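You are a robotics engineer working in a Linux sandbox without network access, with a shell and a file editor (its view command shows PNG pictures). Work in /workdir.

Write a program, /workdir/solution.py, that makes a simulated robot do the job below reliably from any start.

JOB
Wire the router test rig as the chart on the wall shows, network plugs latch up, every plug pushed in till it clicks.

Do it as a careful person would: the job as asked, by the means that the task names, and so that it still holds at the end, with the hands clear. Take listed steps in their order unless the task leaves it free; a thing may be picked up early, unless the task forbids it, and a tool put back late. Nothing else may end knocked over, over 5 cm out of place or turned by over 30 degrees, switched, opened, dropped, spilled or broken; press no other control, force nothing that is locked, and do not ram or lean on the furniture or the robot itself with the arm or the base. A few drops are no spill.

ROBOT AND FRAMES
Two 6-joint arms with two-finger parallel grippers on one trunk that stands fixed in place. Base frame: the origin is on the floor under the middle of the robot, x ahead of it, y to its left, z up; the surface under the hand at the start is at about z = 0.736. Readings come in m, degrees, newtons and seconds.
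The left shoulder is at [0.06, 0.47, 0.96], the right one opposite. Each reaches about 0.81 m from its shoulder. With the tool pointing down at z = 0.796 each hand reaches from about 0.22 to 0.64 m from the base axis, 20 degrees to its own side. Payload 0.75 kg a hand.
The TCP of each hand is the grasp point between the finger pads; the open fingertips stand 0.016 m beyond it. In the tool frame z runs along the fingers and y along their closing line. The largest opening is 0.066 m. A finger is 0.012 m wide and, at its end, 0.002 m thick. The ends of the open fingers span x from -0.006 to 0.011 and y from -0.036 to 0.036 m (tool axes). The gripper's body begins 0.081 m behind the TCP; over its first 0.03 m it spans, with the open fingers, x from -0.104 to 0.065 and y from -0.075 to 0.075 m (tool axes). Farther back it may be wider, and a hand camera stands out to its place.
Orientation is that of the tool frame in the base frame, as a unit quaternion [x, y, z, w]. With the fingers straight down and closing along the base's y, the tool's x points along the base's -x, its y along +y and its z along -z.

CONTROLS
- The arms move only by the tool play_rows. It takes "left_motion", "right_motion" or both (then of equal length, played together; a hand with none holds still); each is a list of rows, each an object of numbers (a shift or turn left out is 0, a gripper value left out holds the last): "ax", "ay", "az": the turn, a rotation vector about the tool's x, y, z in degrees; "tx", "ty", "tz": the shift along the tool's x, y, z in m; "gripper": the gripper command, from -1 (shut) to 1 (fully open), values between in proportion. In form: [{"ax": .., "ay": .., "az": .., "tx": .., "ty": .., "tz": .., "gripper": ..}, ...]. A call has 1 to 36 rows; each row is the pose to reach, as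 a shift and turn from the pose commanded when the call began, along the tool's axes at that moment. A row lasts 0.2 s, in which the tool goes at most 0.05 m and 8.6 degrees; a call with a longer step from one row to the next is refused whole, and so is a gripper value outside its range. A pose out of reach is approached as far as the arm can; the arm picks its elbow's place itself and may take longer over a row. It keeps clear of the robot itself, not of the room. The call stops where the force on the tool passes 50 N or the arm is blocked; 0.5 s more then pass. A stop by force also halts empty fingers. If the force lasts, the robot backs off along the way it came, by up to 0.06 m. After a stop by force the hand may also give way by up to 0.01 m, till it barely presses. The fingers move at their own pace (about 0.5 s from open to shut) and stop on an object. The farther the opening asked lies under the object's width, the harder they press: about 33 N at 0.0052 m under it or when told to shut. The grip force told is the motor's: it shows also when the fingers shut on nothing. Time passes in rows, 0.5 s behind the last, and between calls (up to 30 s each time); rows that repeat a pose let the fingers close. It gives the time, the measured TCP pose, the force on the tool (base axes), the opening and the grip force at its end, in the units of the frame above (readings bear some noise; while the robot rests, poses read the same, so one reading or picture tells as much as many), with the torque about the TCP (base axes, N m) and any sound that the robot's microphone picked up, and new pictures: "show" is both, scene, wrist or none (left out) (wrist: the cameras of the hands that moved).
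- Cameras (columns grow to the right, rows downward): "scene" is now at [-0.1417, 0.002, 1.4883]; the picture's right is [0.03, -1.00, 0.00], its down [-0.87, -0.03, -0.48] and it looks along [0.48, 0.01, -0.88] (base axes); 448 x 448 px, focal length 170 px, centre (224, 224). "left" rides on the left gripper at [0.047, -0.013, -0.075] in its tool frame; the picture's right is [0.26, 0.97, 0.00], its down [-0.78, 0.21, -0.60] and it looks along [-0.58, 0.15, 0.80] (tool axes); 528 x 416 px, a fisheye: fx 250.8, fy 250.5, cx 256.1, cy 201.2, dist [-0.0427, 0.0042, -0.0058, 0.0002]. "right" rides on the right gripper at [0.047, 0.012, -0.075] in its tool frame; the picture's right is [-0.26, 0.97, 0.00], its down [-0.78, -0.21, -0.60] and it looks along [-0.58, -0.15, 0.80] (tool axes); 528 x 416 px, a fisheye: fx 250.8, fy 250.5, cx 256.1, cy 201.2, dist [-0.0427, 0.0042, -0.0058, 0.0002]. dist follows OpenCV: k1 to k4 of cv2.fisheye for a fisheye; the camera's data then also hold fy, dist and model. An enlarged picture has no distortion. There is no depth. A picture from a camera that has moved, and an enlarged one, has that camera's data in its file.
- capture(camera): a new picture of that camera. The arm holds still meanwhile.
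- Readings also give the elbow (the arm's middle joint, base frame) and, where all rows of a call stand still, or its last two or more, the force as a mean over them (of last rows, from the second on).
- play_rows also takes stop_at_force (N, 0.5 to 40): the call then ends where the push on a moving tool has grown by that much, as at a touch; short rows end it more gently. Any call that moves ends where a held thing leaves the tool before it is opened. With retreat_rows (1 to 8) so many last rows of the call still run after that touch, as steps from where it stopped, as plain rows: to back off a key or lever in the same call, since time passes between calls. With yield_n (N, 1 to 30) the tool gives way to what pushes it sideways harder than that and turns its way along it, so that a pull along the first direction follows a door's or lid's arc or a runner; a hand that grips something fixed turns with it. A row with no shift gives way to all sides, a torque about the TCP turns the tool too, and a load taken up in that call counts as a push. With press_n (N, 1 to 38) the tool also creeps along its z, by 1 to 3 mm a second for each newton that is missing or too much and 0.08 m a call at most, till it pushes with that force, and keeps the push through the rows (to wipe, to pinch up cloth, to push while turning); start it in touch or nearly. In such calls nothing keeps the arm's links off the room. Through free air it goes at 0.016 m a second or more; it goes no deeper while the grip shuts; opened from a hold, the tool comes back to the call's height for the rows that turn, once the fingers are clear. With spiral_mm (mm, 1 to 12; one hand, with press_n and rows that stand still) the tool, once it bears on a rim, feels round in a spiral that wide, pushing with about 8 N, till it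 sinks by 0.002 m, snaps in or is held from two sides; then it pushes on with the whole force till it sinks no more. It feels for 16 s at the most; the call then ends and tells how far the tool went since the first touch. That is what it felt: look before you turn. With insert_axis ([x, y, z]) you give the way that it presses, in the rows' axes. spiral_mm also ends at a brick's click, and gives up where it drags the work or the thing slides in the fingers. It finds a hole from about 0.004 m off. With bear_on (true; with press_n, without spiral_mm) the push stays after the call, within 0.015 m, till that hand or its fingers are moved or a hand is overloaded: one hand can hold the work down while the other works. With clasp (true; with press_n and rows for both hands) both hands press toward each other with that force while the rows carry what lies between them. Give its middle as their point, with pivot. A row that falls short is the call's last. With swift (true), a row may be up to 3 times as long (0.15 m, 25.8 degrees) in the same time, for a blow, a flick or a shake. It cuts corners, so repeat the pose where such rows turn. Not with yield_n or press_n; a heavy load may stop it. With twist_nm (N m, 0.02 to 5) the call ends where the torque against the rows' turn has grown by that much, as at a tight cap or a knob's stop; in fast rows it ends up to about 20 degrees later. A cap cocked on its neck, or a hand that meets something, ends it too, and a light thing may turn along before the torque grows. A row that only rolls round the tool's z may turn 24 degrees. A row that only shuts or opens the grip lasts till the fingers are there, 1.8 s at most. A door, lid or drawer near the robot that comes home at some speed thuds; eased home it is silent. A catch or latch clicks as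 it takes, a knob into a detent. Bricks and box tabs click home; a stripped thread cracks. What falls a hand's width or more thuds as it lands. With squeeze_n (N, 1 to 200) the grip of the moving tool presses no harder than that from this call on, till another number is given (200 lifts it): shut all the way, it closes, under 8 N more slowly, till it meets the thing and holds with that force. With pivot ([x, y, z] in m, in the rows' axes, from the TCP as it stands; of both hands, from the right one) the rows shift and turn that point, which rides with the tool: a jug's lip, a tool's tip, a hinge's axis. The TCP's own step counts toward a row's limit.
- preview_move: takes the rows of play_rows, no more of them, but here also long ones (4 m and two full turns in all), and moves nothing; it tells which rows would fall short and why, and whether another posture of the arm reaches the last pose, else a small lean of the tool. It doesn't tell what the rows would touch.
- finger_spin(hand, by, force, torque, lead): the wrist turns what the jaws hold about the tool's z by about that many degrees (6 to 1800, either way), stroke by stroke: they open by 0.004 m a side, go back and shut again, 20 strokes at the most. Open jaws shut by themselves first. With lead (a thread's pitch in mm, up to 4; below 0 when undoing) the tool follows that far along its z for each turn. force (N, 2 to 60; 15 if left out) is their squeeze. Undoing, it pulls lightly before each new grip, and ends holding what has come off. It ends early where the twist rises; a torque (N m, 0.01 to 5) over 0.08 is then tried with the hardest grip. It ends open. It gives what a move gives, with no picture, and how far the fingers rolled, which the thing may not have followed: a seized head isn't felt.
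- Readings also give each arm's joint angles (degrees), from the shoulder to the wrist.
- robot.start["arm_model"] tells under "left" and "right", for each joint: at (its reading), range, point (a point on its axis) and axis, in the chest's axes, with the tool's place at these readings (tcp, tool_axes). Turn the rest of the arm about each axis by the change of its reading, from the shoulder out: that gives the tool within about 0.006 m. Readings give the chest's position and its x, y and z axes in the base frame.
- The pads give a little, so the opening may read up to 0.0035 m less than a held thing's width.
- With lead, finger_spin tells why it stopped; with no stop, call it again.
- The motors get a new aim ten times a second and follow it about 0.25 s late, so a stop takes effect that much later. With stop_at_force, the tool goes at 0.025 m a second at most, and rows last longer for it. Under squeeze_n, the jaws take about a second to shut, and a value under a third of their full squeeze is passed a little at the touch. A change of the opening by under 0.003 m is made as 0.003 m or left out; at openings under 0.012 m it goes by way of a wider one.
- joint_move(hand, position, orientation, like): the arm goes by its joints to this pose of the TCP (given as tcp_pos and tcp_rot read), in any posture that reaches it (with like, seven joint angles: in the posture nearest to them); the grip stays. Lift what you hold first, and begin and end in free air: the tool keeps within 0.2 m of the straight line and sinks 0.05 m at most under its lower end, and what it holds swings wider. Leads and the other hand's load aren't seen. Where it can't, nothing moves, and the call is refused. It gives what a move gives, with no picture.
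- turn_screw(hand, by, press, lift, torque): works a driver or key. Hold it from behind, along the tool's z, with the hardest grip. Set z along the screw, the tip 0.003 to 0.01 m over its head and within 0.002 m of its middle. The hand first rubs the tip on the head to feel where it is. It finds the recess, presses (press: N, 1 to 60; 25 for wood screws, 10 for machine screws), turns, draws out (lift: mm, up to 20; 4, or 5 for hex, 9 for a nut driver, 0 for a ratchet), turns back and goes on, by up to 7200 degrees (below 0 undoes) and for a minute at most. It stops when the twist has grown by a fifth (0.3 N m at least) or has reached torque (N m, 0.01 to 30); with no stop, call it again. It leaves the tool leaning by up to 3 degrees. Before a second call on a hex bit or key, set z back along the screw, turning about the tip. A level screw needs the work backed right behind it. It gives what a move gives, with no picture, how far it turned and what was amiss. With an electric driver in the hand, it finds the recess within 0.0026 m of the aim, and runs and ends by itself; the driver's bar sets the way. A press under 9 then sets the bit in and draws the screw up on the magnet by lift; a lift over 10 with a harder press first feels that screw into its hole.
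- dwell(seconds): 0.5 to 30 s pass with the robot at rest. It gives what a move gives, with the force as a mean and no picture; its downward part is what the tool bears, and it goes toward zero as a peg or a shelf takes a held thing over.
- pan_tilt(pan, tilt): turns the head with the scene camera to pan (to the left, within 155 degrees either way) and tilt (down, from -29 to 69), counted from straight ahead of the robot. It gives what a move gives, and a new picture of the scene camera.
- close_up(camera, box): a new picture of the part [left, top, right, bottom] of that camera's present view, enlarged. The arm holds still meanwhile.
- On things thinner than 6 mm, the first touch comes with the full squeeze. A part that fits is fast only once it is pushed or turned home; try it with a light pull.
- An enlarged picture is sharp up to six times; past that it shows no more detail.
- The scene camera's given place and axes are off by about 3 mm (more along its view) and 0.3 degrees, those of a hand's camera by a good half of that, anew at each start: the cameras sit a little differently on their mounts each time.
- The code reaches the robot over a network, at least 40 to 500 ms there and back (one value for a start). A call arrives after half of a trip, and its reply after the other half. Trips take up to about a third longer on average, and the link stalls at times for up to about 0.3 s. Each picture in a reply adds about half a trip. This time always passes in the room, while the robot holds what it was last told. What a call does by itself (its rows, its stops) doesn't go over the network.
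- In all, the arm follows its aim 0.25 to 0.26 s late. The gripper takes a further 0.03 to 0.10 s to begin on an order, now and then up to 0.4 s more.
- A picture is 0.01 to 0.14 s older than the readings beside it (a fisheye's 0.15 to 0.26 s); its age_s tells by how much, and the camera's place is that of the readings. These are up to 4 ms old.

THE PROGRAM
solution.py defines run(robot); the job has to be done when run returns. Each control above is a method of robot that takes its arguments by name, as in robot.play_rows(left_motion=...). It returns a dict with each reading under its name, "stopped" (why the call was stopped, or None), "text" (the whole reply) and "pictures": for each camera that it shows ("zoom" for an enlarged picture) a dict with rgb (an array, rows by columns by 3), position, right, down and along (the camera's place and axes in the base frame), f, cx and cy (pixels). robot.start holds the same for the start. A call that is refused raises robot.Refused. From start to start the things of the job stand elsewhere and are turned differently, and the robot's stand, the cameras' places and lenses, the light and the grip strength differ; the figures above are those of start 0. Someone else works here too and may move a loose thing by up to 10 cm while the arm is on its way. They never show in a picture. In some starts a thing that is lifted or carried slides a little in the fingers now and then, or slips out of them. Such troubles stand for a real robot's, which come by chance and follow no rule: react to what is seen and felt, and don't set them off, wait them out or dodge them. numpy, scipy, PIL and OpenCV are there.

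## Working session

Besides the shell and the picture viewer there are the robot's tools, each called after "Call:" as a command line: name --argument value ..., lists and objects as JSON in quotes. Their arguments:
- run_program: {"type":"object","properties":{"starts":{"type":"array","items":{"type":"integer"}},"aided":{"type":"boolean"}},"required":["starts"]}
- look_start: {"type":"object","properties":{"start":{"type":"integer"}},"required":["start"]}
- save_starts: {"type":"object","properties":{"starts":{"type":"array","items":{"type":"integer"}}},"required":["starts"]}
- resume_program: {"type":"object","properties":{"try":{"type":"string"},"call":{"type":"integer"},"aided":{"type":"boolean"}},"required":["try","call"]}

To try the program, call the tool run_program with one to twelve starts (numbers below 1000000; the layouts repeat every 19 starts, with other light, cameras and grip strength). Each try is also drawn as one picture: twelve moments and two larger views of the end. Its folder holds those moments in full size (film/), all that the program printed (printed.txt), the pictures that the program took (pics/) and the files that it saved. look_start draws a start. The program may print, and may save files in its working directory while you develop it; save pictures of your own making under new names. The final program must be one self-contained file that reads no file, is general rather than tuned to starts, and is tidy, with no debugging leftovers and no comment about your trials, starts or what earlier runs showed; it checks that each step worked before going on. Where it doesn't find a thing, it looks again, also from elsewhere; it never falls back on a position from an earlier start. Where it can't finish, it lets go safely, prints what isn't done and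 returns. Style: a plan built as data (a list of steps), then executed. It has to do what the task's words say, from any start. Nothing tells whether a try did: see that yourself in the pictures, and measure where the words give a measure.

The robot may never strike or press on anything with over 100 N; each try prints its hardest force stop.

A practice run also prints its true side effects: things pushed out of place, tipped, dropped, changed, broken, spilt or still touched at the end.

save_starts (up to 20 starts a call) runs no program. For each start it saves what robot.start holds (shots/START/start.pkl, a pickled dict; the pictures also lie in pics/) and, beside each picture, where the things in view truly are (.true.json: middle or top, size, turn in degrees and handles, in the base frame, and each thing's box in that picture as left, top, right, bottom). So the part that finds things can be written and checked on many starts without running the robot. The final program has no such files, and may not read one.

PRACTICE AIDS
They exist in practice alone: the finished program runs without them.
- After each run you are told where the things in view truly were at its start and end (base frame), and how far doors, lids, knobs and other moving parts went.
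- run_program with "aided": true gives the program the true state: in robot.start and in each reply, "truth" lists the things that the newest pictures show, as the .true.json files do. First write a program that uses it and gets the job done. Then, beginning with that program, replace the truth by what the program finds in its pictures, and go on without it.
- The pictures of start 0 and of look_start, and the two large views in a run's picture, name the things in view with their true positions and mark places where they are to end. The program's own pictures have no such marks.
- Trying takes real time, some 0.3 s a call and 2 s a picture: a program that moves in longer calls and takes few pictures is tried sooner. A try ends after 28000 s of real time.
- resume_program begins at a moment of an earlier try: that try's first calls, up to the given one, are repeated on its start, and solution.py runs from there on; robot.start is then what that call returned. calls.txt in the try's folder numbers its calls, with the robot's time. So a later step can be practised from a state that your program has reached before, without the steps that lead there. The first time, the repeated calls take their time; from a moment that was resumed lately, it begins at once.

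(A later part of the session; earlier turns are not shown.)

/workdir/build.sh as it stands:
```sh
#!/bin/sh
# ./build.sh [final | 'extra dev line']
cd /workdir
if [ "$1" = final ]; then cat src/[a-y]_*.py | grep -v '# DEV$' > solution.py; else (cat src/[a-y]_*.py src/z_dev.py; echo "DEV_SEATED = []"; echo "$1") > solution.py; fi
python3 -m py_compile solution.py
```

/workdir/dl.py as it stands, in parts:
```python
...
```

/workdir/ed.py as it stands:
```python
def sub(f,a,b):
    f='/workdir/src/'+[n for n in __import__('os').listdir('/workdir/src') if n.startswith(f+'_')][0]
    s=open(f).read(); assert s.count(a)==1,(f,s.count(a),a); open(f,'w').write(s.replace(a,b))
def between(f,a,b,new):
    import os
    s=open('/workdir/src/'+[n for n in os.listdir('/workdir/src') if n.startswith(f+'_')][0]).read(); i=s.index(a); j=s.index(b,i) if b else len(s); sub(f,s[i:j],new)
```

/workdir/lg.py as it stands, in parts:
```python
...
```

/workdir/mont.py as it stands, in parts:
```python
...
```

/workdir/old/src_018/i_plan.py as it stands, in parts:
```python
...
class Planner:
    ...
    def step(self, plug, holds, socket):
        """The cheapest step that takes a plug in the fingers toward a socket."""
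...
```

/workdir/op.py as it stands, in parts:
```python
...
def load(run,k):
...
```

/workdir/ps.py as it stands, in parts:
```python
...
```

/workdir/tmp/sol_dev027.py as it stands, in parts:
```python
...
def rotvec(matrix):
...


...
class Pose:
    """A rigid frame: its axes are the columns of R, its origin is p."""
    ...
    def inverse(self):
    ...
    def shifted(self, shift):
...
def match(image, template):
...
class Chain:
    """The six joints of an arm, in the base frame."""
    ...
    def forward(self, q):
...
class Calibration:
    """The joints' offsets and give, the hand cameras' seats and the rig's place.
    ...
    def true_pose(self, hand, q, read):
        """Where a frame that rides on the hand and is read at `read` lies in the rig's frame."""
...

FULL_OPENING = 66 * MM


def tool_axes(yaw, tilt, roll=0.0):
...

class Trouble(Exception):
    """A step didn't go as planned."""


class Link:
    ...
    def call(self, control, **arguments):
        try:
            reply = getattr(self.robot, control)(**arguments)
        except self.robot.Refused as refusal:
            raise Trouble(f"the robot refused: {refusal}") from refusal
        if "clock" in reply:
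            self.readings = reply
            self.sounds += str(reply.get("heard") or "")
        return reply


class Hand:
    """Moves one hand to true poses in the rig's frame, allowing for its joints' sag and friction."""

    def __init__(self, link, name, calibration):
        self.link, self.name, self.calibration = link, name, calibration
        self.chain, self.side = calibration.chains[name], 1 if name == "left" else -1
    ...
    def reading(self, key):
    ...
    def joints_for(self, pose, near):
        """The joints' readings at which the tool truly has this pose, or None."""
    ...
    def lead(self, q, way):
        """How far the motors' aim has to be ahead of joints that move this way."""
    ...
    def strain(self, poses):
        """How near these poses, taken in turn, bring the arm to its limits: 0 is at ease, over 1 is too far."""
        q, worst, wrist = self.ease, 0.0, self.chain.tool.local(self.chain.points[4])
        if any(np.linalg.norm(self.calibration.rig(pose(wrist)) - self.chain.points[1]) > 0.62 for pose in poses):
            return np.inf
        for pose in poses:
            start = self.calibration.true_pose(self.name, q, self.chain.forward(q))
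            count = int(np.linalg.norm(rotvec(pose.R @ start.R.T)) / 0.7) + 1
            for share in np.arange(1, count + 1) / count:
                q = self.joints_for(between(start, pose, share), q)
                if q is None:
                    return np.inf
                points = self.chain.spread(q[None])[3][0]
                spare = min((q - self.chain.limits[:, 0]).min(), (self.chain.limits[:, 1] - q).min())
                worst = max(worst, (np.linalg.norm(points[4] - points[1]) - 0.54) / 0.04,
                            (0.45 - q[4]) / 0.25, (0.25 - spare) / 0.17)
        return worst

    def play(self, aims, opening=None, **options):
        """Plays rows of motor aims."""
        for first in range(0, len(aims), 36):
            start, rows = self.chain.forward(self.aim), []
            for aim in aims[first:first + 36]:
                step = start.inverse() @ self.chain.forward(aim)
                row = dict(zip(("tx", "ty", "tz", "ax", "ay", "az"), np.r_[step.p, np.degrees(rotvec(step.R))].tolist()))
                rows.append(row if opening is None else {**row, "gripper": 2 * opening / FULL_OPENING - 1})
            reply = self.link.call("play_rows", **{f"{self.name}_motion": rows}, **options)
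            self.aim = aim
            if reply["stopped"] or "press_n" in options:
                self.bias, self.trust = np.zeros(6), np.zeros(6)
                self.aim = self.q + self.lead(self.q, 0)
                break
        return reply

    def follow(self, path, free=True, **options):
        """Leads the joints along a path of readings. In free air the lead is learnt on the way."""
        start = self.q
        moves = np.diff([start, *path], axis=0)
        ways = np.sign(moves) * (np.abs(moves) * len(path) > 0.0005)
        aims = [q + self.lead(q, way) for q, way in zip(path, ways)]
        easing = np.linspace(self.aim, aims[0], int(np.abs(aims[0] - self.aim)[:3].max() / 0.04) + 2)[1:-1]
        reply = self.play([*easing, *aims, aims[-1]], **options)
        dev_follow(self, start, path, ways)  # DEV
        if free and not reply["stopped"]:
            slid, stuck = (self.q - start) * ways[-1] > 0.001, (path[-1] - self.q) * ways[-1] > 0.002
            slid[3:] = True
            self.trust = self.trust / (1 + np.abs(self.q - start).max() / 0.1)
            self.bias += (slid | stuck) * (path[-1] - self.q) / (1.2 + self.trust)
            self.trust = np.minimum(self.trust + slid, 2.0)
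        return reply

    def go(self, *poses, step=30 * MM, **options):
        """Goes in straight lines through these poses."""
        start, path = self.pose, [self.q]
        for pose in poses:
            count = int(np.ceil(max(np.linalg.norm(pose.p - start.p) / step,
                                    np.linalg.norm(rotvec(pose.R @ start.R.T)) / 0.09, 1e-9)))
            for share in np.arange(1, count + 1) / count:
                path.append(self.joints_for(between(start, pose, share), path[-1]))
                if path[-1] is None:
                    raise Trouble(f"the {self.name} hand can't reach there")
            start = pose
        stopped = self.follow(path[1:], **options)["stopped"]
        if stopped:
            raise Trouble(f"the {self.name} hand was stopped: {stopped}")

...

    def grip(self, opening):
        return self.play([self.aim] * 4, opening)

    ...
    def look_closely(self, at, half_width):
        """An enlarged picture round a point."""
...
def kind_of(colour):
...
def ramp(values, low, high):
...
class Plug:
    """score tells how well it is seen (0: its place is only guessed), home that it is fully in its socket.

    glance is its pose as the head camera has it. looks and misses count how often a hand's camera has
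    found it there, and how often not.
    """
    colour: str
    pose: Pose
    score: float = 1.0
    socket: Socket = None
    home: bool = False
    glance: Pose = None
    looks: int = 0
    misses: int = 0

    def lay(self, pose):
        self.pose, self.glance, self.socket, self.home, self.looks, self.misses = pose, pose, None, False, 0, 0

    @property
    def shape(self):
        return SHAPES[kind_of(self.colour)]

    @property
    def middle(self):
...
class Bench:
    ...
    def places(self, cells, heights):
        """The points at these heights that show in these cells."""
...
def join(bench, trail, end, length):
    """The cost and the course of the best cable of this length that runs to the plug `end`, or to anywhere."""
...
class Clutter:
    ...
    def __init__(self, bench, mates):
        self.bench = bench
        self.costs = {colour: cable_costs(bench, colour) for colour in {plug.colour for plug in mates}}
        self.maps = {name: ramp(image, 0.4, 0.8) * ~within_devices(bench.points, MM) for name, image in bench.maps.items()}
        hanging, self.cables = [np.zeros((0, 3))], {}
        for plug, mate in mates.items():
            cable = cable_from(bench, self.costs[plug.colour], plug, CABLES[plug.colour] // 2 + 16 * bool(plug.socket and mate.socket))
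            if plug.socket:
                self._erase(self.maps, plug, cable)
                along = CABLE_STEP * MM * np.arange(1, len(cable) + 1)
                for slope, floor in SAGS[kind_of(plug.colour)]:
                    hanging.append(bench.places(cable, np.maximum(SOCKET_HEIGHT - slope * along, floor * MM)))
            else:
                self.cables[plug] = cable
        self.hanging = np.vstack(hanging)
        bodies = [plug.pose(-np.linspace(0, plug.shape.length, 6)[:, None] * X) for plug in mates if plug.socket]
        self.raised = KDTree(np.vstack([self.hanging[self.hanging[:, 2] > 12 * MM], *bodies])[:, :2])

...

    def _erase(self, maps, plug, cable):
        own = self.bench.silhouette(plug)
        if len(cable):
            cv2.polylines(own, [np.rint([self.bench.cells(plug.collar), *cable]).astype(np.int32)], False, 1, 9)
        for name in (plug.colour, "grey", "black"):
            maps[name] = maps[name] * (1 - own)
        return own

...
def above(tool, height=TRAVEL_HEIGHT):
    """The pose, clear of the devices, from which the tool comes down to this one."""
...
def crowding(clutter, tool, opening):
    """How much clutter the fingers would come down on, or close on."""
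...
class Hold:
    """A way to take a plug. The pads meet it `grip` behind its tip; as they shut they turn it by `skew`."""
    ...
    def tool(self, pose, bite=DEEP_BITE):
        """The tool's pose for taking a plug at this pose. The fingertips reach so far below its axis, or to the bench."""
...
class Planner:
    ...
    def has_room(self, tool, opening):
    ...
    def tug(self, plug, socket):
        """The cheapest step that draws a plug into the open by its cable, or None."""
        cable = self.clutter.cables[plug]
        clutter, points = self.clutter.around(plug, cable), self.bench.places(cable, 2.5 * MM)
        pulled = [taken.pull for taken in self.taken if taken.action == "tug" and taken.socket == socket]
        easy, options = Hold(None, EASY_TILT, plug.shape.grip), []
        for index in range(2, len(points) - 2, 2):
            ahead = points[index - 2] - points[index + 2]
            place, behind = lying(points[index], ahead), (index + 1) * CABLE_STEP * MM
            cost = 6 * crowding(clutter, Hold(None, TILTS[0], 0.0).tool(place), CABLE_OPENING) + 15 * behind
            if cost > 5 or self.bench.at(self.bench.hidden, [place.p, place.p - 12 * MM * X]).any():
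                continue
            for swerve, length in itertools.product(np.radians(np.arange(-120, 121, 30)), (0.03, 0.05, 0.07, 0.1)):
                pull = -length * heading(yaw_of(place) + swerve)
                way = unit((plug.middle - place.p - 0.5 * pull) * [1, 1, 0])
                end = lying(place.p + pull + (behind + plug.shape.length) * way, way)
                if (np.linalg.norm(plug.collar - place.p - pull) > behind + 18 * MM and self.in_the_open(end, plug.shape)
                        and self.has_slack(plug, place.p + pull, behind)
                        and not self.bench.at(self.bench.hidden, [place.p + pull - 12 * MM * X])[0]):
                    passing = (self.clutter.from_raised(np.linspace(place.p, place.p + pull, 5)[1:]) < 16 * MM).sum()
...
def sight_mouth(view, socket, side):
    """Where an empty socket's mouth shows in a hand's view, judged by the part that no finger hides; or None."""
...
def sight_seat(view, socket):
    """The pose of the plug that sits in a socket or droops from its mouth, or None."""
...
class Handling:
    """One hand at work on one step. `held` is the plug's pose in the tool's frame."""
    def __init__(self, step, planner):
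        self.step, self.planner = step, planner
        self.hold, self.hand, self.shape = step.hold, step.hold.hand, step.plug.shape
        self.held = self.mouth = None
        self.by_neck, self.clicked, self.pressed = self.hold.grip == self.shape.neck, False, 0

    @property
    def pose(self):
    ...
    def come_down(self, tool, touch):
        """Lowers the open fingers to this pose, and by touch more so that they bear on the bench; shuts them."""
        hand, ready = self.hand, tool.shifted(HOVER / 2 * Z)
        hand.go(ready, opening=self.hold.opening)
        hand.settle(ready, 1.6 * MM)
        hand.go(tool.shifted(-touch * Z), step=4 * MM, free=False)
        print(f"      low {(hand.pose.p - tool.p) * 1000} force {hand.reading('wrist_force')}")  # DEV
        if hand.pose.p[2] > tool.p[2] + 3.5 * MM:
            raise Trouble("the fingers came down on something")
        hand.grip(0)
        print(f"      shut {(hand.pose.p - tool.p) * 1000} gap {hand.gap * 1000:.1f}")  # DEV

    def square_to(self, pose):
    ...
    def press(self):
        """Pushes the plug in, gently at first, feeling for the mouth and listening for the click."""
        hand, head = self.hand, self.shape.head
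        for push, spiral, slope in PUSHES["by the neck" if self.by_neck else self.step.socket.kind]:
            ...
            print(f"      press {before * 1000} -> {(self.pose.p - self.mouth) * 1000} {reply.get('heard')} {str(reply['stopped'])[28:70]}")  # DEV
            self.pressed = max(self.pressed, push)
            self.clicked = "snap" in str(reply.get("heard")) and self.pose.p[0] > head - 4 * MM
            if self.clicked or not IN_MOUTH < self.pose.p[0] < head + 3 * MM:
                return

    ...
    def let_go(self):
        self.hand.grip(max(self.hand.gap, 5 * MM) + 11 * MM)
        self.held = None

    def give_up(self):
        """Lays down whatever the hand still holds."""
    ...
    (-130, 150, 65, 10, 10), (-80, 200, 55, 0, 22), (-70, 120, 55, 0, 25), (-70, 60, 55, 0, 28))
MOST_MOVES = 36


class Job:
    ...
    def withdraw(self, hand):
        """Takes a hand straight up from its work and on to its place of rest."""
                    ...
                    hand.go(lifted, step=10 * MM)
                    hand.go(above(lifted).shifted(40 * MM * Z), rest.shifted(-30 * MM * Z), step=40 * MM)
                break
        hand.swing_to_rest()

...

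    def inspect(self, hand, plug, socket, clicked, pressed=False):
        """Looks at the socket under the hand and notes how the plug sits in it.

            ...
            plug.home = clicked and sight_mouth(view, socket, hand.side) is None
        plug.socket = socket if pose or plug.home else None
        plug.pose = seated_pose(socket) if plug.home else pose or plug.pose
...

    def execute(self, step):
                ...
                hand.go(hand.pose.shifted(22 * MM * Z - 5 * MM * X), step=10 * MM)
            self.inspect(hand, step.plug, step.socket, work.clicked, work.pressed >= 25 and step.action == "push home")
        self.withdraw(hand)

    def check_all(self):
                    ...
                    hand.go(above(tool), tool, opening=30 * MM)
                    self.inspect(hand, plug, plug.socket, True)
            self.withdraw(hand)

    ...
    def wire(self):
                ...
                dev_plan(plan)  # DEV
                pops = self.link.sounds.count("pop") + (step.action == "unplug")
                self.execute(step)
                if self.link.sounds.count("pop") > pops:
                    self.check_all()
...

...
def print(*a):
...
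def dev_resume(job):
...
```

Call:
resume_program --try "027_start32" --call 220

```text
start 32: the program ran to its end; ended at 493 s after 2 calls; force stops 2, the hardest at 50 N; side effects: none; picture: runs/028_start32/film.png
truly, at the start (base frame, m): blue network lead middle [0.262, 0.226, 0.738]; blue network plug middle [0.335, 0.248, 0.741], turned -88.0 degrees; blue network plug middle [0.333, 0.227, 0.741], turned -73.0 degrees; yellow network lead middle [0.303, -0.105, 0.739]; yellow network plug middle [0.401, -0.047, 0.741], turned -79.0 degrees; yellow network plug middle [0.408, -0.159, 0.741], turned -106.0 degrees; green network lead middle [0.361, -0.311, 0.738]; green network plug middle [0.379, -0.254, 0.741], turned -50.0 degrees; green network plug middle [0.451, -0.299, 0.741], turned -109.0 degrees; power lead middle [0.247, 0.081, 0.739]; power plug middle [0.311, 0.154, 0.741], turned -52.0 degrees; power plug middle [0.336, 0.12, 0.741], turned -57.0 degrees; power lead middle [0.292, 0.042, 0.739]; power plug middle [0.366, 0.0, 0.741], turned -124.0 degrees; power plug middle [0.385, 0.068, 0.741], turned -69.0 degrees; power lead middle [0.279, -0.161, 0.737]
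truly, at the end (base frame, m): blue network lead middle [0.262, 0.226, 0.738]; blue network plug middle [0.335, 0.248, 0.741], turned -88.0 degrees; blue network plug middle [0.333, 0.227, 0.741], turned -73.0 degrees; yellow network lead middle [0.512, -0.2, 0.816]; yellow network plug middle [0.459, -0.118, 0.749], turned 12.0 degrees; yellow network plug middle [0.601, -0.149, 0.756], turned -9.0 degrees; green network lead middle [0.393, -0.329, 0.747]; green network plug middle [0.416, -0.28, 0.742], turned -52.0 degrees; green network plug middle [0.469, -0.291, 0.765], turned -87.0 degrees; power lead middle [0.251, 0.078, 0.738]; power plug middle [0.311, 0.154, 0.741], turned -52.0 degrees; power plug middle [0.339, 0.119, 0.741], turned -51.0 degrees; power lead middle [0.367, 0.01, 0.752]; power plug middle [0.451, -0.024, 0.764], turned -87.0 degrees; power plug middle [0.446, 0.065, 0.766], turned -86.0 degrees; power lead middle [0.279, -0.161, 0.737]
left [0.3879, 0.095, 0.8125] 0.0251 [3.9, -4.8, -5.8]
right [0.2187, -0.4807, 1.094] 0.0251 [-0.6, -2.2, -4.9]
```

```bash
cd /workdir && ./build.sh; ls runs/027_start32/film/; python3 - <<'EOF'
import pickle,numpy as np
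from dl import *
N=pickle.load(open('runs/027_start32/notes.pkl','rb'))
model, values, r, p = pickle.load(open('runs/027_start32/cal.pkl','rb'))
C=Calibration({n:Chain(model[n],np.array([0,0,.96])) for n in HANDS},IDENTITY); C.values=values; C.first_rig=Pose(r,p)
for n,name,start,end,q,aim,bias,ways,k in N:
    if 213<=n<=224 or 244<=n<=253:
        T=C.true_pose(name,q,C.chains[name].forward(q)); print(n,name,k,(T.p*1000).round(0),Rotation.from_matrix(T.R).as_euler('ZYX',degrees=True).round(0))
EOF
grep -n "\[240\]" runs/027_start32/log.txt | cut -c1-330
```

```text
00_0s.png
01_27s.png
02_65s.png
03_100s.png
04_159s.png
05_222s.png
06_339s.png
07_424s.png
08_619s.png
09_786s.png
10_1053s.png
11_1133s.png
213 left 5 [-68. -24.  16.] [ 174.   33. -180.]
215 left 4 [-75. -26.  40.] [ 174.   33. -179.]
217 left 15 [-78. 110.  34.] [167.  32. 180.]
218 left 4 [-78. 112.  15.] [166.  32. 179.]
220 left 6 [-79. 114.  68.] [166.  32. 179.]
221 left 14 [-123.  207.  183.] [ 168.   24. -178.]
222 left 1 [-128.  202.  184.] [ 167.   24. -177.]
223 left 12 [-208.  515.  317.] [ 177.   -1. -179.]
244 right 1 [-114.   18.   30.] [-139.   12. -180.]
245 right 5 [-115.   18.   17.] [-138.   12. -180.]
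247 right 10 [-123.  -21.   29.] [-139.   15.  179.]
249 right 5 [-128.  -29.   66.] [-139.   13. -180.]
250 right 14 [-115.  -40.  129.] [-143.   16.  178.]
251 right 1 [-124.  -45.  125.] [-142.   14.  179.]
252 right 13 [-257. -440.  331.] [ 176.   -1. -178.]
95:[240]    survey [97, 38, 31] 0 unseen
96:[240] tug: yellow plug, router LAN 2, right hand
97:[240]       at [-4.  80.8  5.4] [18.2  1.2  0.1] tilt 12 skew 0 grip 0 open 15 [(4, 't', -0.7), (2, 'p', 3.8), (0, 'p', 4.7), (8, 'p', 12.3), (1, 'p', 12.3), (6, 'p', 12.3), (9, 'p', 14.8)] [-112.9   20.3    2.5] [41.4  0.   0. ] [-16.  -47.4  -0. ] 
```

```bash
cd /workdir && python3 lg.py 027_start34 232 262; cat > tmp/n4.py <<'EOF'
import pickle,sys,numpy as np
from dl import *
d='runs/'+sys.argv[1]
N=pickle.load(open(d+'/notes.pkl','rb'))
model, values, r, p = pickle.load(open(d+'/cal.pkl','rb'))
C=Calibration({n:Chain(model[n],np.array([0,0,.96])) for n in HANDS},IDENTITY); C.values=values; C.first_rig=Pose(r,p)
for n,name,start,end,q,aim,bias,ways,k in N:
    if int(sys.argv[2])<=n<=int(sys.argv[3]):
        f=lambda q:(C.true_pose(name,q,C.chains[name].forward(q)).p*1000).round(1)
        print(n,name,k,'from',f(start),'want',f(end),'got',f(q))
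EOF
PYTHONPATH=$PYTHONPATH:/workdir python3 tmp/n4.py 027_start34 240 256; python3 ps.py 027 | tail -60
```

```text
== runs/027_start34
[232] low [ 0.5 -0.2 -3.1] force [ -6.3 -10.8 5. ]
[233] shut [ 0.9 -0. -3. ] gap 9.6
[235] gauge [ -81.7 -186.9 28.1] [-58.9 0.2 0.5] share 0.80 gap 9.6
[238] gauge [-17.6 -88.7 27.4] [-0.4 -0.2 0.1] share 0.73 gap 9.6
[238] socket 0.79 [-0. -0.6]
[238] held [-18.1 1. 23.1] room 5.0
[245] press [ 0. 0.4 -0.4] -> [ 4.8 0.5 -0.8] None ): it sank and bears again, or is held fro
[246] press [ 4.8 0.5 -0.8] -> [ 5.2 0.4 -0.6] None 
[247] press [ 5.2 0.4 -0.6] -> [5.1 0.5 0.4] None 
[249] stop stopped in row 4 (right hand): the force on the tool passed its limit at 50 N (the readings are from after the stop); the commanded pose is now the measured one
[250] seat [-4.4 0.1 0.9] [ 1.6 -2.1 0.2] share 0.72 9
[250] the plug is not fully in switch 5 V
[256] survey [108, 106, 40] 0 unseen
[256] push home: black plug, switch 5 V, right hand
[256] at [ 4.6 -88.9 28.9] [ 1.6 -2.1 0.2] tilt 25 skew 0 grip 40 open 24 [(9, 'p', -19.9), (13, 'p', 0.7), (12, 'p', 1.2), (2, 'p', 6.7), (0, 'p', 7.4), (1, 'p', 12.5), (6, 'p', 12.5)] 
[258] seat [-3.9 0.4 0.1] [ 1.9 -0.4 0. ] share 0.63 9
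[260] low [-0.8 -0.1 -2. ] force [-3.2 -4.1 3. ]
[261] shut [-1.2 -0.5 -2.4] gap 6.3
240 right 1 from [-38.7 -90.5  38.8] want [-34.8 -89.8  39. ] got [-34.1 -89.3  38.4]
241 right 1 from [-34.1 -89.3  38.4] want [-31.8 -89.8  39. ] got [-31.7 -89.7  40.5]
242 right 1 from [-31.7 -89.7  40.5] want [-28.8 -89.8  39. ] got [-28.8 -89.6  39. ]
243 right 1 from [-28.8 -89.6  39. ] want [-25.8 -89.8  39. ] got [-26.9 -89.6  38.5]
244 right 1 from [-26.9 -89.6  38.5] want [-23.8 -89.8  39. ] got [-26.8 -89.5  38.7]
249 right 3 from [ -9.5 -93.8  50.4] want [-14.5 -93.8  72.4] got [ -9.6 -96.3  52.2]
251 right 2 from [ -9.6 -96.3  52.2] want [-15.6 -96.3  69.9] got [-15.3 -95.5  66.5]
252 right 15 from [-15.3 -95.5  66.5] want [-238.3 -521.9  330.7] got [-239.7 -522.9  326.9]
027_start32 Gr 11,0,-2?>11,0,-5F | Gr 7,0,-0?>14,0,-3 | kl 9,-1,-0 | kl 8,-2,-0F | Yr 9,-1,-2?>8,-1,-5?T>13,-1,-6 | kl 9,0,-0 | Yl 13,-2,-2 | kr 8,0,-1?T>8,0,-2?F>8,1,-5?F | kr 10,4,-3 | kr 9,0,-1 | Bl 10,-1,-2?>14,0,-4 | Bl 12,0,-2?>15,0,-5 | kl 10,0,-1 | kl 9,-1,0
027_start33 kr 7,0,-1?>10,1,-4F | kr 10,0,-1 | Gr 13,0,-1 | Gr 9,0,-2?>15,1,-1?>19,1,-4 | Bl 14,0,-2 | Bl 12,-1,-2?>13,-1,-5 | Yl 9,-1,-2?>16,0,-2 | Yr 9,0,-1?>14,1,-4 | kl 8,-1,-1 | kl 9,0,-0 | kl 8,0,-1?>10,0,-4 | kl 10,0,-1
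027_start34 kl 9,0,-1 | kl 9,0,-0 | Yr 7,0,-1?>8,0,-2?T>18,0,-0 | Yl 13,0,-1 | kr 9,0,-1?F>8,0,-2?F>9,0,-4?F | kl 9,-6,-1 | kr 5,0,-1?>5,0,-1?T>5,0,0?T | kr 10,3,-4 | Gr 8,0,0?>13,0,-3 | Gr 8,0,-1?>8,-1,-3?T>9,0,-4?F | Gr 9,2,-2?T>12,2,-2 | Bl 13,-1,-1 | Bl 8,0,-1?>13,0,-4 | kl 9,0,-0 | kl 10,0,-1
027_start35 Gr 8,0,-1?>12,0,-3?>13,1,-5 | Gr 9,0,-0?>13,0,-2 | Bl 14,1,-3 | Bl 13,0,-1 | kl 9,0,-0 | kl 9,0,-0 | Yr 7,0,-1?>14,0,-5 | Yl 9,1,-1?>12,1,-4?T>24,7,5? | Yl 11,-3,-2 | kr 6,0,1?>7,1,3?F>6,2,1?F | kr 5,8,-5?T>8,5,1 | kr 10,0,-1 | kl 10,0,-1F | kl 9,0,-0?>9,-1,-2
027_start36 kr 10,0,-1 | kl 10,-1,-1 | Bl 13,0,-1 | Bl 21,0,3 | kl 10,0,-1 | kl 9,-1,-0 | Yr 6,0,-1?>8,1,-4?T>9,1,-4? | Yr 12,2,-1 | Yl 13,-1,-1 | kr 10,0,-1 | kr 10,0,-1 | Gr 13,1,-3 | Gr 13,0,-1
027_start37 Bl 13,0,-2 | Bl 12,0,-1?>13,2,-4 | Gr 1,3,-2?T | Gr 8,0,-0?>13,0,-4 | Gr 8,-1,-1?>11,-3,-4?T>13,-1,-4 | Yl 9,0,-0?>13,0,-2 | Yr 7,0,-1?>8,-1,-3?T>9,0,-4?F | Yr 12,2,-2 | kr 10,0,-1 | kr 10,-1,-1 | kl 9,-1,-0 | kl 9,0,-0 | kl 9,0,-0 | kl 10,0,-0
```

```bash
cd /workdir && python3 - <<'EOF'
import re,glob
for d in sorted(glob.glob('runs/027_*')):
    R={}
    for l in open(d+'/log.txt'):
        m=re.match(r'\[(\d+)\]\s+seat \[\s*(\S+)\s+(\S+)\s+(\S+?)\s*\] .* share (\S+) (\d+)',l)
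        if m: R.setdefault(int(m[6]),[]).append(f'{float(m[2]):.1f}'+('?' if float(m[5])<0.47 else ''))
    print(d[-2:],' | '.join(f"{k}:"+','.join(v) for k,v in sorted(R.items())))
EOF
grep -h "heard" runs/027_*/log.txt runs/022_*/log.txt | sed 's/\[[0-9]*\] *//' | sort | uniq -c; grep -h " low " runs/027_*/log.txt | sed 's/.*force//' | tr -d '[]' | awk '{print int($3)}' | sort -n | tr '\n' ' '
```

```text
32 0:1.4,1.9 | 1:1.3,0.8 | 2:0.4,0.3 | 4:-0.5,-0.4 | 5:-0.2,-2.2?,0.5,-0.0 | 6:-0.2,-0.1 | 7:0.5,2.2,0.7 | 8:-0.9,-1.5,0.3,0.3 | 9:1.1,1.0 | 10:-0.6,-1.0,-1.7 | 12:-1.2,-1.0,-1.2 | 13:-2.4,-2.8,-2.2
33 0:0.8,0.1 | 1:1.9,1.6 | 2:0.6,-0.1 | 4:-0.1,-0.4 | 5:1.5,1.8 | 6:2.0,1.9 | 7:-0.8,-0.8 | 8:0.8,-0.0 | 9:1.5,1.1 | 10:0.2,-0.5 | 12:-0.3,-0.6 | 13:-0.2,-0.2
34 0:-0.3,-0.0 | 1:1.4,1.1 | 2:0.3,-0.3 | 4:-0.2,-0.4 | 5:1.3,0.9 | 6:1.4,1.5 | 7:0.9,-0.5 | 8:-0.1,-0.7,-1.9,-0.9 | 9:-4.4,-3.9,0.0,1.1 | 10:-0.0,-0.4 | 12:-6.1,-6.9,-0.7,-0.6 | 13:-0.3,-1.2
35 0:0.7,-0.5 | 1:0.9,0.8 | 2:0.2,0.5 | 4:-6.8,-6.4,0.7,-0.1 | 5:0.5,1.0 | 6:-1.4,0.7 | 7:2.8,2.0 | 8:-5.7,-5.8,1.5,1.2 | 9:1.2,1.3 | 10:0.4,-0.1 | 12:-0.2,0.2 | 13:-0.6,-0.3
36 0:-0.1,-0.0 | 1:2.0,1.6 | 2:0.5,0.1 | 4:0.6,0.2 | 5:2.0,1.0 | 6:0.2,0.1 | 7:2.3,1.4 | 8:2.0,1.6 | 9:1.8?,1.6 | 10:-6.7,-7.2,-0.3,-0.5 | 12:-0.3,-0.4 | 13:0.0,0.0
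37 0:0.0,0.0 | 1:0.8,0.8 | 2:0.6,0.1 | 4:0.1,-0.1 | 5:1.4,1.1 | 6:1.2,1.4 | 7:1.5,1.4 | 8:1.3,1.5 | 9:0.8,0.6 | 10:-5.8,-5.5,-0.2,-0.6 | 12:-0.7,-0.6 | 13:-0.6,-0.4
      5 heard pop
      4 heard thud
3 3 3 3 3 3 3 3 3 3 3 4 4 4 4 4 4 4 4 4 5 5 5 5 5 5 5 5 5 5 6 6 6 6 6 6 6 6 7 7 7 7 7 7 7 8 8 8 8 8 8 8 8 8 9 9 9 9 9 9 9 9 9 9 9 9 10 10 10 10 10 10 11 11 11 11 11 11 11 12 12 12 13 13 13 13 14 14 14 15 16 16 17 19 19 20 20 21 21 22 22 26 32 
```

```bash
cd /workdir
python3 - <<'EOF'
from ed import sub, between
between('e','    def play(self, aims','    def follow(',
'''    def play(self, aims, opening=None, **options):
        """Plays rows of motor aims, with rows put in between where a step would be too long."""
        poses = [self.chain.forward(self.aim)]
        for aim in aims:
            poses += way_between(poses[-1], self.chain.forward(aim), 42 * MM, 0.13)
        for first in range(0, len(poses) - 1, 36):
            steps = [poses[first].inverse() @ pose for pose in poses[first + 1:first + 37]]
            rows = [dict(zip(ROW_KEYS, np.r_[step.p, np.degrees(rotvec(step.R))].tolist())) for step in steps]
            if opening is not None:
                rows = [{**row, "gripper": 2 * opening / FULL_OPENING - 1} for row in rows]
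            reply = self.link.call("play_rows", **{f"{self.name}_motion": rows}, **options)
            if reply["stopped"] or "press_n" in options:
                self.bias, self.trust = np.zeros(6), np.zeros(6)
                self.aim = self.q + self.lead(self.q, 0)
                return reply
        self.aim = aims[-1]
        return reply

''')
sub('e','''FULL_OPENING = 66 * MM
''','''FULL_OPENING = 66 * MM
ROW_KEYS = ("tx", "ty", "tz", "ax", "ay", "az")
''')
sub('e','''class Trouble(Exception):''','''def way_between(a, b, step, angle):
    """Poses that lead from a to b in even steps of at most this length and angle."""
    count = int(max(np.linalg.norm(b.p - a.p) / step, np.linalg.norm(rotvec(b.R @ a.R.T)) / angle)) + 1
    return [between(a, b, share) for share in np.arange(1, count + 1) / count]


class Trouble(Exception):''')
between('e','''        start, path = self.pose, [self.q]
''','''        stopped = self.follow''','''        path = [self.q]
        for start, end in zip((self.pose, *poses), poses):
            for pose in way_between(start, end, step, 0.09):
                path.append(self.joints_for(pose, path[-1]))
                if path[-1] is None:
                    raise Trouble(f"the {self.name} hand can't reach there")
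''')
sub('e','''            count = int(np.linalg.norm(rotvec(pose.R @ start.R.T)) / 0.7) + 1
            for share in np.arange(1, count + 1) / count:
                q = self.joints_for(between(start, pose, share), q)
''','''            for passed in way_between(start, pose, np.inf, 0.7):
                q = self.joints_for(passed, q)
''')
sub('e','''    def grip(self, opening):''','''    def ease_off(self):
        """Stops pressing on what the tool has met."""
        self.play([self.q + self.lead(self.q, 0)] * 2)

    def end_push(self, way):
        """Ends a push that the robot keeps up: a stop by force sets its command back to where the tool is."""
        rows = [dict(zip(ROW_KEYS, (depth * MM * way @ self.pose.R).tolist())) for depth in (1, 2, 3, 4)]
        reply = self.link.call("play_rows", **{f"{self.name}_motion": rows}, stop_at_force=1)
        print("      end push", reply["stopped"], self.reading("wrist_force"))  # DEV
        self.aim = self.q + self.lead(self.q, 0)

    def grip(self, opening):''')
sub('e','''        return reply


class Hand:''','''        return reply

    def heard(self, sound):
        """How often this sound has been heard."""
        return self.sounds.count(sound)


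class Hand:''')
sub('j','''            raise Trouble("the fingers came down on something")
''','''            raise Trouble("the fingers came down on something")
        if hand.reading("wrist_force")[2] > 15:
            hand.ease_off()
''')
sub('j','''            self.pressed = max(self.pressed, push)
            self.clicked = "snap" in str(reply.get("heard")) and self.pose.p[0] > head - 4 * MM
            if self.clicked or not IN_MOUTH < self.pose.p[0] < head + 3 * MM:
''','''            depth = self.pose.p[0]
            if not reply["stopped"]:
                print("      timeout", reply["text"][:300].replace("\\n", " "), hand.reading("wrist_force"))  # DEV
                hand.end_push(X)
                print(f"      now {(self.pose.p - self.mouth) * 1000}")  # DEV
            self.pressed = max(self.pressed, push)
            self.clicked = hand.link.heard("snap") > self.snaps and depth > head - 4 * MM
            if self.clicked or not IN_MOUTH < depth < head + 3 * MM:
''')
sub('j','''        self.by_neck, self.clicked, self.pressed = self.hold.grip == self.shape.neck, False, 0
''','''        self.by_neck, self.clicked, self.pressed = self.hold.grip == self.shape.neck, False, 0
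        self.snaps = self.hand.link.heard("snap")
''')
sub('j','''        self.hand.grip(max(self.hand.gap, 5 * MM) + 11 * MM)
''','''        """Opens the fingers; on the bench so wide that a stiff cable can't wedge its plug between them."""
        wide = self.held and self.step.place and self.planner.has_room(self.hand.pose, 34 * MM)
        self.hand.grip(34 * MM if wide else max(self.hand.gap, 5 * MM) + 11 * MM)
''')
sub('k','''                    hand.go(above(lifted).shifted(40 * MM * Z), rest.shifted(-30 * MM * Z), step=40 * MM)
''','''                    hand.go(above(lifted), step=15 * MM)
                    hand.go(above(lifted).shifted(50 * MM * Z), rest.shifted(-30 * MM * Z), opening=50 * MM)
''')
sub('f','''    found it there, and how often not.
''','''    found it there, and how often not. short is how far it last seemed to stand out of its socket.
''')
sub('f','''    misses: int = 0
''','''    misses: int = 0
    short: float = 0.0
''')
between('k','    def inspect(self','''        plug.socket = socket if pose''','''    def inspect(self, hand, plug, socket, allowed):
        """Looks at the socket under the hand. The plug is home if it seems less than allowed short of its full depth."""
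        view = hand.look_closely(socket.centre - 15 * MM * X, 0.035)
        pose = sight_seat(view, socket)
        if pose:
            plug.short = plug.shape.head - pose.p[0]
            plug.home = plug.short < allowed
        else:
            plug.home = allowed > SHORT_IF_PRESSED and sight_mouth(view, socket, hand.side) is None
''')
sub('k','''            self.inspect(hand, step.plug, step.socket, work.clicked, work.pressed >= 25 and step.action == "push home")
''','''            pressed = work.pressed >= 25 and step.action == "push home"
            self.inspect(hand, step.plug, step.socket, SHORT_IF_CLICKED if work.clicked else SHORT_IF_PRESSED if pressed else -np.inf)
''')
sub('k','self.inspect(hand, plug, plug.socket, True)','self.inspect(hand, plug, plug.socket, max(3.3 * MM, plug.short + 1.5 * MM))')
sub('k','''MOST_MOVES = 36
''','''SHORT_IF_CLICKED = 5 * MM
SHORT_IF_PRESSED = 1.2 * MM  # for a plug that was pressed hard and gave no click
MOST_MOVES = 45
''')
sub('k','pops = self.link.sounds.count("pop")','pops = self.link.heard("pop")')
sub('k','if self.link.sounds.count("pop") > pops','if self.link.heard("pop") > pops')
sub('i','''            cost = 6 * crowding(clutter, Hold(None, TILTS[0], 0.0).tool(place), CABLE_OPENING) + 15 * behind
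''','''            cost = 6 * crowding(clutter, Hold(None, TILTS[0], 0.0).tool(place), CABLE_OPENING) + 15 * behind
            cost += 3 * ramp(self.clutter.from_fastened(place.p, self.mates[plug]), 28 * MM, 16 * MM)
''')
sub('h','''        hanging, self.cables = [np.zeros((0, 3))], {}
''','''        self.fastened, self.cables = {}, {}
''')
sub('h','''                for slope, floor in SAGS[kind_of(plug.colour)]:
                    hanging.append(bench.places(cable, np.maximum(SOCKET_HEIGHT - slope * along, floor * MM)))
''','''                self.fastened[plug] = np.vstack([bench.places(cable, np.maximum(SOCKET_HEIGHT - slope * along, floor * MM))
                                                 for slope, floor in SAGS[kind_of(plug.colour)]])
''')
sub('h','self.hanging = np.vstack(hanging)','self.hanging = np.vstack([np.zeros((0, 3)), *self.fastened.values()])')
sub('h','''    def _erase(self''','''    def from_fastened(self, point, besides):
        """How far a point lies from the cables that hang from sockets, but for that of one plug."""
        return min((np.linalg.norm(cable[:, :2] - point[:2], axis=1).min()
                    for plug, cable in self.fastened.items() if plug is not besides), default=np.inf)

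    def _erase(self''')
EOF
./build.sh && grep -n "self.raised" src/*.py
```

```text
src/h_trace.py:142:        self.raised = KDTree(np.vstack([self.hanging[self.hanging[:, 2] > 12 * MM], *bodies])[:, :2])
src/h_trace.py:146:        return self.raised.query(np.asarray(points)[..., :2])[0]
```

```bash
cd /workdir && python3 - <<'EOF'
from ed import sub, between
between('k','def run(robot):',None,'''PLAN = [
    ("clear the head camera's view", Job.clear_view),
    ("find the rig", Job.locate_rig),
    ("read the chart", Job.read_chart),
    ("calibrate the hands", Job.calibrate_hands),
    ("resume", lambda job: dev_resume(job)),  # DEV
    ("plug in the leads", Job.wire),
]


def run(robot):
    job = Job(robot)
    for name, stage in PLAN:
        try:
            stage(job)
        except Exception as trouble:
            print(f"Stopped, unable to {name}: {trouble}")
            print(traceback.format_exc())  # DEV
            job.stand_down()
            break
    job.report()
''')
sub('k','''    def report(self):''','''    def stand_down(self):
        """Lets go of whatever is held and takes the hands away."""
        with suppress(Exception):
            if self.work:
                self.work.give_up()
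        for hand in self.hands:
            with suppress(Exception):
                if self.rig:
                    self.withdraw(hand)

    def report(self):''')
sub('k','self.bench = self.planner = None','self.bench = self.planner = self.work = None')
sub('k','''        work, hand = Handling(step, self.planner), step.hold.hand
''','''        """Takes one step of the plan and notes what came of it."""
        hand = step.hold.hand
        work = self.work = Handling(step, self.planner)
''')
sub('k','''        self.planner.taken.append(step)
''','''        self.work = None
        self.planner.taken.append(step)
''')
EOF
./build.sh; python3 op.py 027_start32 8 2>&1 | tail -8
```

```text
8 time 9.0 2.3 [83, 25, 17]
   tug yellow 4 right 12 0 0 15 False -2.2 [-4.  80.8  5.4] [18.2  1.2  0.1] 0.81
   plug in blue 2 left 25 0 30 21 False 3.8 [-92.3 263.1   5.9] [13.1  0.1  0.4] 0.94
   plug in blue 0 left 25 0 30 21 False 4.7 [-88.6 277.4   5.8] [-1.4  0.2  0.4] 0.94
   plug in black 8 right 25 0 22 25 False 12.3 [ -78.7 -150.1    4.9] [-22.5   1.4  -0. ] 0.99
```

Call:
run_program --starts '[42,43,47,49,50,38]'

```text
start 42: the program ran to its end; ended at 1203 s after 526 calls; force stops 0; side effects: none; picture: runs/029_start42/film.png
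truly, at the start (base frame, m): blue network lead middle [0.382, 0.401, 0.738]; blue network plug middle [0.364, 0.474, 0.741], turned -5.0 degrees; blue network plug middle [0.458, 0.44, 0.741], turned -80.0 degrees; yellow network lead middle [0.299, 0.111, 0.738]; yellow network plug middle [0.409, 0.132, 0.741], turned -89.0 degrees; yellow network plug middle [0.396, 0.065, 0.741], turned -102.0 degrees; green network lead middle [0.389, -0.052, 0.74]; green network plug middle [0.444, -0.107, 0.741], turned -151.0 degrees; green network plug middle [0.402, -0.126, 0.741], turned -153.0 degrees; power lead middle [0.324, 0.24, 0.737]; power plug middle [0.42, 0.241, 0.74], turned -100.0 degrees; power plug middle [0.414, 0.205, 0.74], turned -99.0 degrees; power lead middle [0.351, 0.297, 0.737]; power plug middle [0.444, 0.312, 0.74], turned -90.0 degrees; power plug middle [0.446, 0.258, 0.74], turned -106.0 degrees; power lead middle [0.331, -0.014, 0.738]
truly, at the end (base frame, m): blue network lead middle [0.422, 0.348, 0.757]; blue network plug middle [0.495, 0.312, 0.765], turned -89.0 degrees; yellow network lead middle [0.426, 0.114, 0.755]; yellow network plug middle [0.499, 0.243, 0.765], turned -85.0 degrees; yellow network plug middle [0.513, -0.006, 0.765], turned -88.0 degrees; green network lead middle [0.447, -0.116, 0.761]; power lead middle [0.41, 0.158, 0.75]; power plug middle [0.499, 0.207, 0.765], turned -87.0 degrees; power plug middle [0.504, 0.118, 0.765], turned -87.0 degrees; power lead middle [0.419, 0.255, 0.756]; power plug middle [0.489, 0.366, 0.766], turned -86.0 degrees; power plug middle [0.502, 0.154, 0.765], turned -87.0 degrees; power lead middle [0.421, 0.052, 0.756]; power plug middle [0.51, 0.029, 0.766], turned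 -86.0 degrees; power plug middle [0.507, 0.082, 0.765], turned -87.0 degrees; switch plate middle [0.235, 0.648, 0.748], turned -87.0 degrees
[459] the plug lies otherwise than it seemed
18 moves, 1259 s

start 43: the program ran to its end; ended at 854 s after 472 calls; force stops 0; side effects: none; picture: runs/029_start43/film.png
truly, at the start (base frame, m): blue network lead middle [0.268, 0.279, 0.733]; blue network plug middle [0.336, 0.316, 0.736], turned -81.0 degrees; blue network plug middle [0.343, 0.272, 0.736], turned -73.0 degrees; yellow network lead middle [0.299, 0.009, 0.733]; yellow network plug middle [0.399, 0.03, 0.736], turned -94.0 degrees; yellow network plug middle [0.406, -0.005, 0.736], turned -89.0 degrees; green network lead middle [0.309, -0.211, 0.733]; green network plug middle [0.392, -0.192, 0.736], turned -95.0 degrees; green network plug middle [0.36, -0.28, 0.736], turned -127.0 degrees; power lead middle [0.288, 0.207, 0.732]; power plug middle [0.362, 0.197, 0.736], turned -143.0 degrees; power plug middle [0.385, 0.165, 0.736], turned -106.0 degrees; power lead middle [0.341, 0.087, 0.732]; power plug middle [0.422, 0.117, 0.736], turned -90.0 degrees; power plug middle [0.444, 0.093, 0.736], turned -76.0 degrees; power lead middle [0.266, -0.117, 0.732]
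truly, at the end (base frame, m): blue network lead middle [0.417, 0.259, 0.755]; blue network plug middle [0.49, 0.302, 0.76], turned -92.0 degrees; blue network plug middle [0.486, 0.209, 0.76], turned -93.0 degrees; yellow network lead middle [0.398, 0.018, 0.75]; yellow network plug middle [0.483, 0.14, 0.76], turned -91.0 degrees; yellow network plug middle [0.473, -0.109, 0.76], turned -93.0 degrees; green network lead middle [0.396, -0.211, 0.756]; power lead middle [0.45, 0.125, 0.759]; power plug middle [0.486, 0.264, 0.76], turned -89.0 degrees; power plug middle [0.478, 0.051, 0.76], turned -90.0 degrees; power lead middle [0.386, 0.067, 0.745]; power plug middle [0.48, 0.105, 0.76], turned -93.0 degrees; power plug middle [0.476, 0.017, 0.76], turned -96.0 degrees; power lead middle [0.38, -0.043, 0.749]; power plug middle [0.475, -0.02, 0.76], turned -92.0 degrees; power plug middle [0.473, -0.073, 0.761], turned -92.0 degrees
14 moves, 1008 s

start 47: the program ran to its end; ended at 1055 s after 466 calls; force stops 0; side effects: none; picture: runs/029_start47/film.png
truly, at the start (base frame, m): blue network lead middle [0.28, 0.186, 0.733]; blue network plug middle [0.342, 0.23, 0.735], turned -71.0 degrees; blue network plug middle [0.357, 0.192, 0.735], turned -70.0 degrees; yellow network lead middle [0.283, -0.007, 0.734]; yellow network plug middle [0.395, -0.063, 0.735], turned -117.0 degrees; yellow network plug middle [0.268, -0.121, 0.735], turned -170.0 degrees; green network lead middle [0.243, -0.263, 0.732]; green network plug middle [0.316, -0.242, 0.735], turned -90.0 degrees; green network plug middle [0.316, -0.284, 0.735], turned -90.0 degrees; power lead middle [0.305, 0.122, 0.731]; power plug middle [0.401, 0.128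, 0.734], turned -98.0 degrees; power plug middle [0.395, 0.086, 0.734], turned -99.0 degrees; power lead middle [0.289, 0.022, 0.732]; power plug middle [0.382, -0.024, 0.735], turned -113.0 degrees; power plug middle [0.362, -0.003, 0.734], turned -95.0 degrees; power lead middle [0.308, -0.205, 0.731]
truly, at the end (base frame, m): blue network lead middle [0.402, 0.206, 0.752]; blue network plug middle [0.479, 0.244, 0.759], turned -96.0 degrees; blue network plug middle [0.468, 0.151, 0.759], turned -98.0 degrees; yellow network lead middle [0.365, -0.032, 0.748]; yellow network plug middle [0.459, 0.083, 0.758], turned -95.0 degrees; yellow network plug middle [0.431, -0.165, 0.759], turned -98.0 degrees; green network lead middle [0.347, -0.261, 0.754]; green network plug middle [0.423, -0.233, 0.759], turned -95.0 degrees; green network plug middle [0.415, -0.307, 0.759], turned -98.0 degrees; power lead middle [0.384, 0.112, 0.748]; power plug middle [0.472, 0.207, 0.759], turned -96.0 degrees; power plug middle [0.448, -0.004, 0.758], turned -98.0 degrees; power lead middle [0.384, 0.037, 0.744]; power plug middle [0.444, -0.04, 0.759], turned -99.0 degrees; power plug middle [0.453, 0.048, 0.759], turned -96.0 degrees; power lead middle [0.43, -0.165, 0.757]
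[196] the plug is not fully in power unit 12 V
[344] the fingers came down on something
[375] the plug is not fully in switch 1
[464] Stopped, unable to plug in the leads: no loose plug can be found and taken
[466] Not done: black lead from power unit 5 V to switch 5 V
19 moves, 1207 s

start 49: the program ran to its end; ended at 1344 s after 569 calls; force stops 1, the hardest at 50 N; side effects: none; picture: runs/029_start49/film.png
truly, at the start (base frame, m): blue network lead middle [0.353, 0.363, 0.737]; blue network plug middle [0.432, 0.348, 0.74], turned -118.0 degrees; blue network plug middle [0.39, 0.291, 0.74], turned -137.0 degrees; yellow network lead middle [0.272, -0.057, 0.737]; yellow network plug middle [0.346, 0.023, 0.74], turned -62.0 degrees; yellow network plug middle [0.384, -0.043, 0.74], turned -68.0 degrees; green network lead middle [0.266, -0.24, 0.737]; green network plug middle [0.337, -0.214, 0.74], turned -86.0 degrees; green network plug middle [0.34, -0.242, 0.74], turned -75.0 degrees; power lead middle [0.335, 0.156, 0.736]; power plug middle [0.419, 0.22, 0.74], turned -62.0 degrees; power plug middle [0.424, 0.165, 0.74], turned -64.0 degrees; power lead middle [0.324, 0.059, 0.736]; power plug middle [0.395, 0.098, 0.74], turned -77.0 degrees; power plug middle [0.422, 0.095, 0.74], turned -66.0 degrees; power lead middle [0.306, -0.117, 0.738]
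truly, at the end (base frame, m): blue network lead middle [0.387, 0.271, 0.758]; blue network plug middle [0.459, 0.316, 0.764], turned -90.0 degrees; blue network plug middle [0.458, 0.223, 0.764], turned -93.0 degrees; yellow network lead middle [0.375, 0.032, 0.754]; yellow network plug middle [0.457, 0.154, 0.764], turned -90.0 degrees; yellow network plug middle [0.453, -0.095, 0.764], turned -93.0 degrees; green network lead middle [0.379, -0.201, 0.76]; green network plug middle [0.452, -0.164, 0.764], turned -89.0 degrees; power lead middle [0.378, 0.173, 0.756]; power plug middle [0.456, 0.279, 0.765], turned -90.0 degrees; power plug middle [0.453, 0.066, 0.765], turned -91.0 degrees; power lead middle [0.361, 0.077, 0.748]; power plug middle [0.454, 0.119, 0.765], turned -91.0 degrees; power plug middle [0.453, 0.03, 0.764], turned -91.0 degrees; power lead middle [0.359, -0.033, 0.752]; power plug middle [0.453, -0.006, 0.764], turned -91.0 degrees
[387] the plug is not fully in switch 1
20 moves, 1415 s

start 50: the program ran to its end; ended at 1091 s after 513 calls; force stops 1, the hardest at 50 N; side effects: none; picture: runs/029_start50/film.png
truly, at the start (base frame, m): blue network lead middle [0.393, 0.308, 0.739]; blue network plug middle [0.476, 0.323, 0.742], turned -97.0 degrees; blue network plug middle [0.445, 0.241, 0.742], turned -125.0 degrees; yellow network lead middle [0.302, -0.033, 0.739]; yellow network plug middle [0.407, -0.04, 0.742], turned -102.0 degrees; yellow network plug middle [0.4, -0.06, 0.742], turned -96.0 degrees; green network lead middle [0.266, -0.217, 0.739]; green network plug middle [0.341, -0.219, 0.742], turned -105.0 degrees; green network plug middle [0.329, -0.265, 0.742], turned -119.0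 degrees; power lead middle [0.301, 0.097, 0.74]; power plug middle [0.377, 0.157, 0.742], turned -65.0 degrees; power plug middle [0.395, 0.119, 0.742], turned -64.0 degrees; power lead middle [0.289, 0.031, 0.743]; power plug middle [0.357, 0.056, 0.745], turned -79.0 degrees; power plug middle [0.389, -0.005, 0.742], turned -110.0 degrees; power lead middle [0.312, -0.126, 0.739]
truly, at the end (base frame, m): blue network lead middle [0.388, 0.243, 0.76]; blue network plug middle [0.461, 0.287, 0.767], turned -91.0 degrees; blue network plug middle [0.458, 0.193, 0.766], turned -93.0 degrees; yellow network lead middle [0.372, 0.002, 0.756]; yellow network plug middle [0.456, 0.125, 0.766], turned -90.0 degrees; yellow network plug middle [0.449, -0.124, 0.766], turned -94.0 degrees; green network lead middle [0.374, -0.229, 0.761]; power lead middle [0.383, 0.15, 0.758]; power plug middle [0.456, 0.249, 0.767], turned -90.0 degrees; power plug middle [0.452, 0.036, 0.767], turned -92.0 degrees; power lead middle [0.368, 0.056, 0.751]; power plug middle [0.452, 0.089, 0.767], turned -92.0 degrees; power plug middle [0.451, 0.0, 0.767], turned -92.0 degrees; power lead middle [0.356, -0.056, 0.753]; power plug middle [0.45, -0.036, 0.767], turned -91.0 degrees; power plug middle [0.448, -0.089, 0.767], turned -91.0 degrees
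[193] the plug lies otherwise than it seemed
[276] the plug lies otherwise than it seemed
[287] the fingers don't hold the cable
[297] the plug lies otherwise than it seemed
18 moves, 1179 s

start 38: the program ran to its end; ended at 862 s after 435 calls; force stops 1, the hardest at 50 N; side effects: none; picture: runs/029_start38/film.png
truly, at the start (base frame, m): blue network lead middle [0.311, 0.377, 0.739]; blue network plug middle [0.37, 0.328, 0.742], turned -145.0 degrees; blue network plug middle [0.335, 0.307, 0.742], turned -144.0 degrees; yellow network lead middle [0.328, -0.059, 0.741]; yellow network plug middle [0.415, -0.004, 0.742], turned -73.0 degrees; yellow network plug middle [0.437, -0.053, 0.742], turned -84.0 degrees; green network lead middle [0.276, -0.209, 0.739]; green network plug middle [0.351, -0.188, 0.742], turned -89.0 degrees; green network plug middle [0.347, -0.217, 0.742], turned -79.0 degrees; power lead middle [0.309, 0.223, 0.739]; power plug middle [0.406, 0.223, 0.742], turned -102.0 degrees; power plug middle [0.397, 0.182, 0.742], turned -102.0 degrees; power lead middle [0.29, 0.043, 0.739]; power plug middle [0.326, 0.143, 0.742], turned -23.0 degrees; power plug middle [0.4, 0.051, 0.742], turned -62.0 degrees; power lead middle [0.302, -0.11, 0.739]
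truly, at the end (base frame, m): blue network lead middle [0.378, 0.297, 0.759]; blue network plug middle [0.446, 0.347, 0.766], turned -86.0 degrees; blue network plug middle [0.452, 0.254, 0.766], turned -87.0 degrees; yellow network lead middle [0.383, 0.057, 0.755]; yellow network plug middle [0.456, 0.186, 0.766], turned -86.0 degrees; yellow network plug middle [0.471, -0.063, 0.766], turned -88.0 degrees; green network lead middle [0.404, -0.173, 0.762]; power lead middle [0.376, 0.2, 0.757]; power plug middle [0.446, 0.31, 0.767], turned -86.0 degrees; power plug middle [0.459, 0.098, 0.767], turned -88.0 degrees; power lead middle [0.368, 0.114, 0.75]; power plug middle [0.455, 0.15, 0.767], turned -86.0 degrees; power plug middle [0.462, 0.061, 0.766], turned -87.0 degrees; power lead middle [0.372, -0.006, 0.754]; power plug middle [0.467, -0.028, 0.767], turned -86.0 degrees; switch plate middle [0.19, 0.591, 0.749], turned -86.0 degrees
12 moves, 923 s
```

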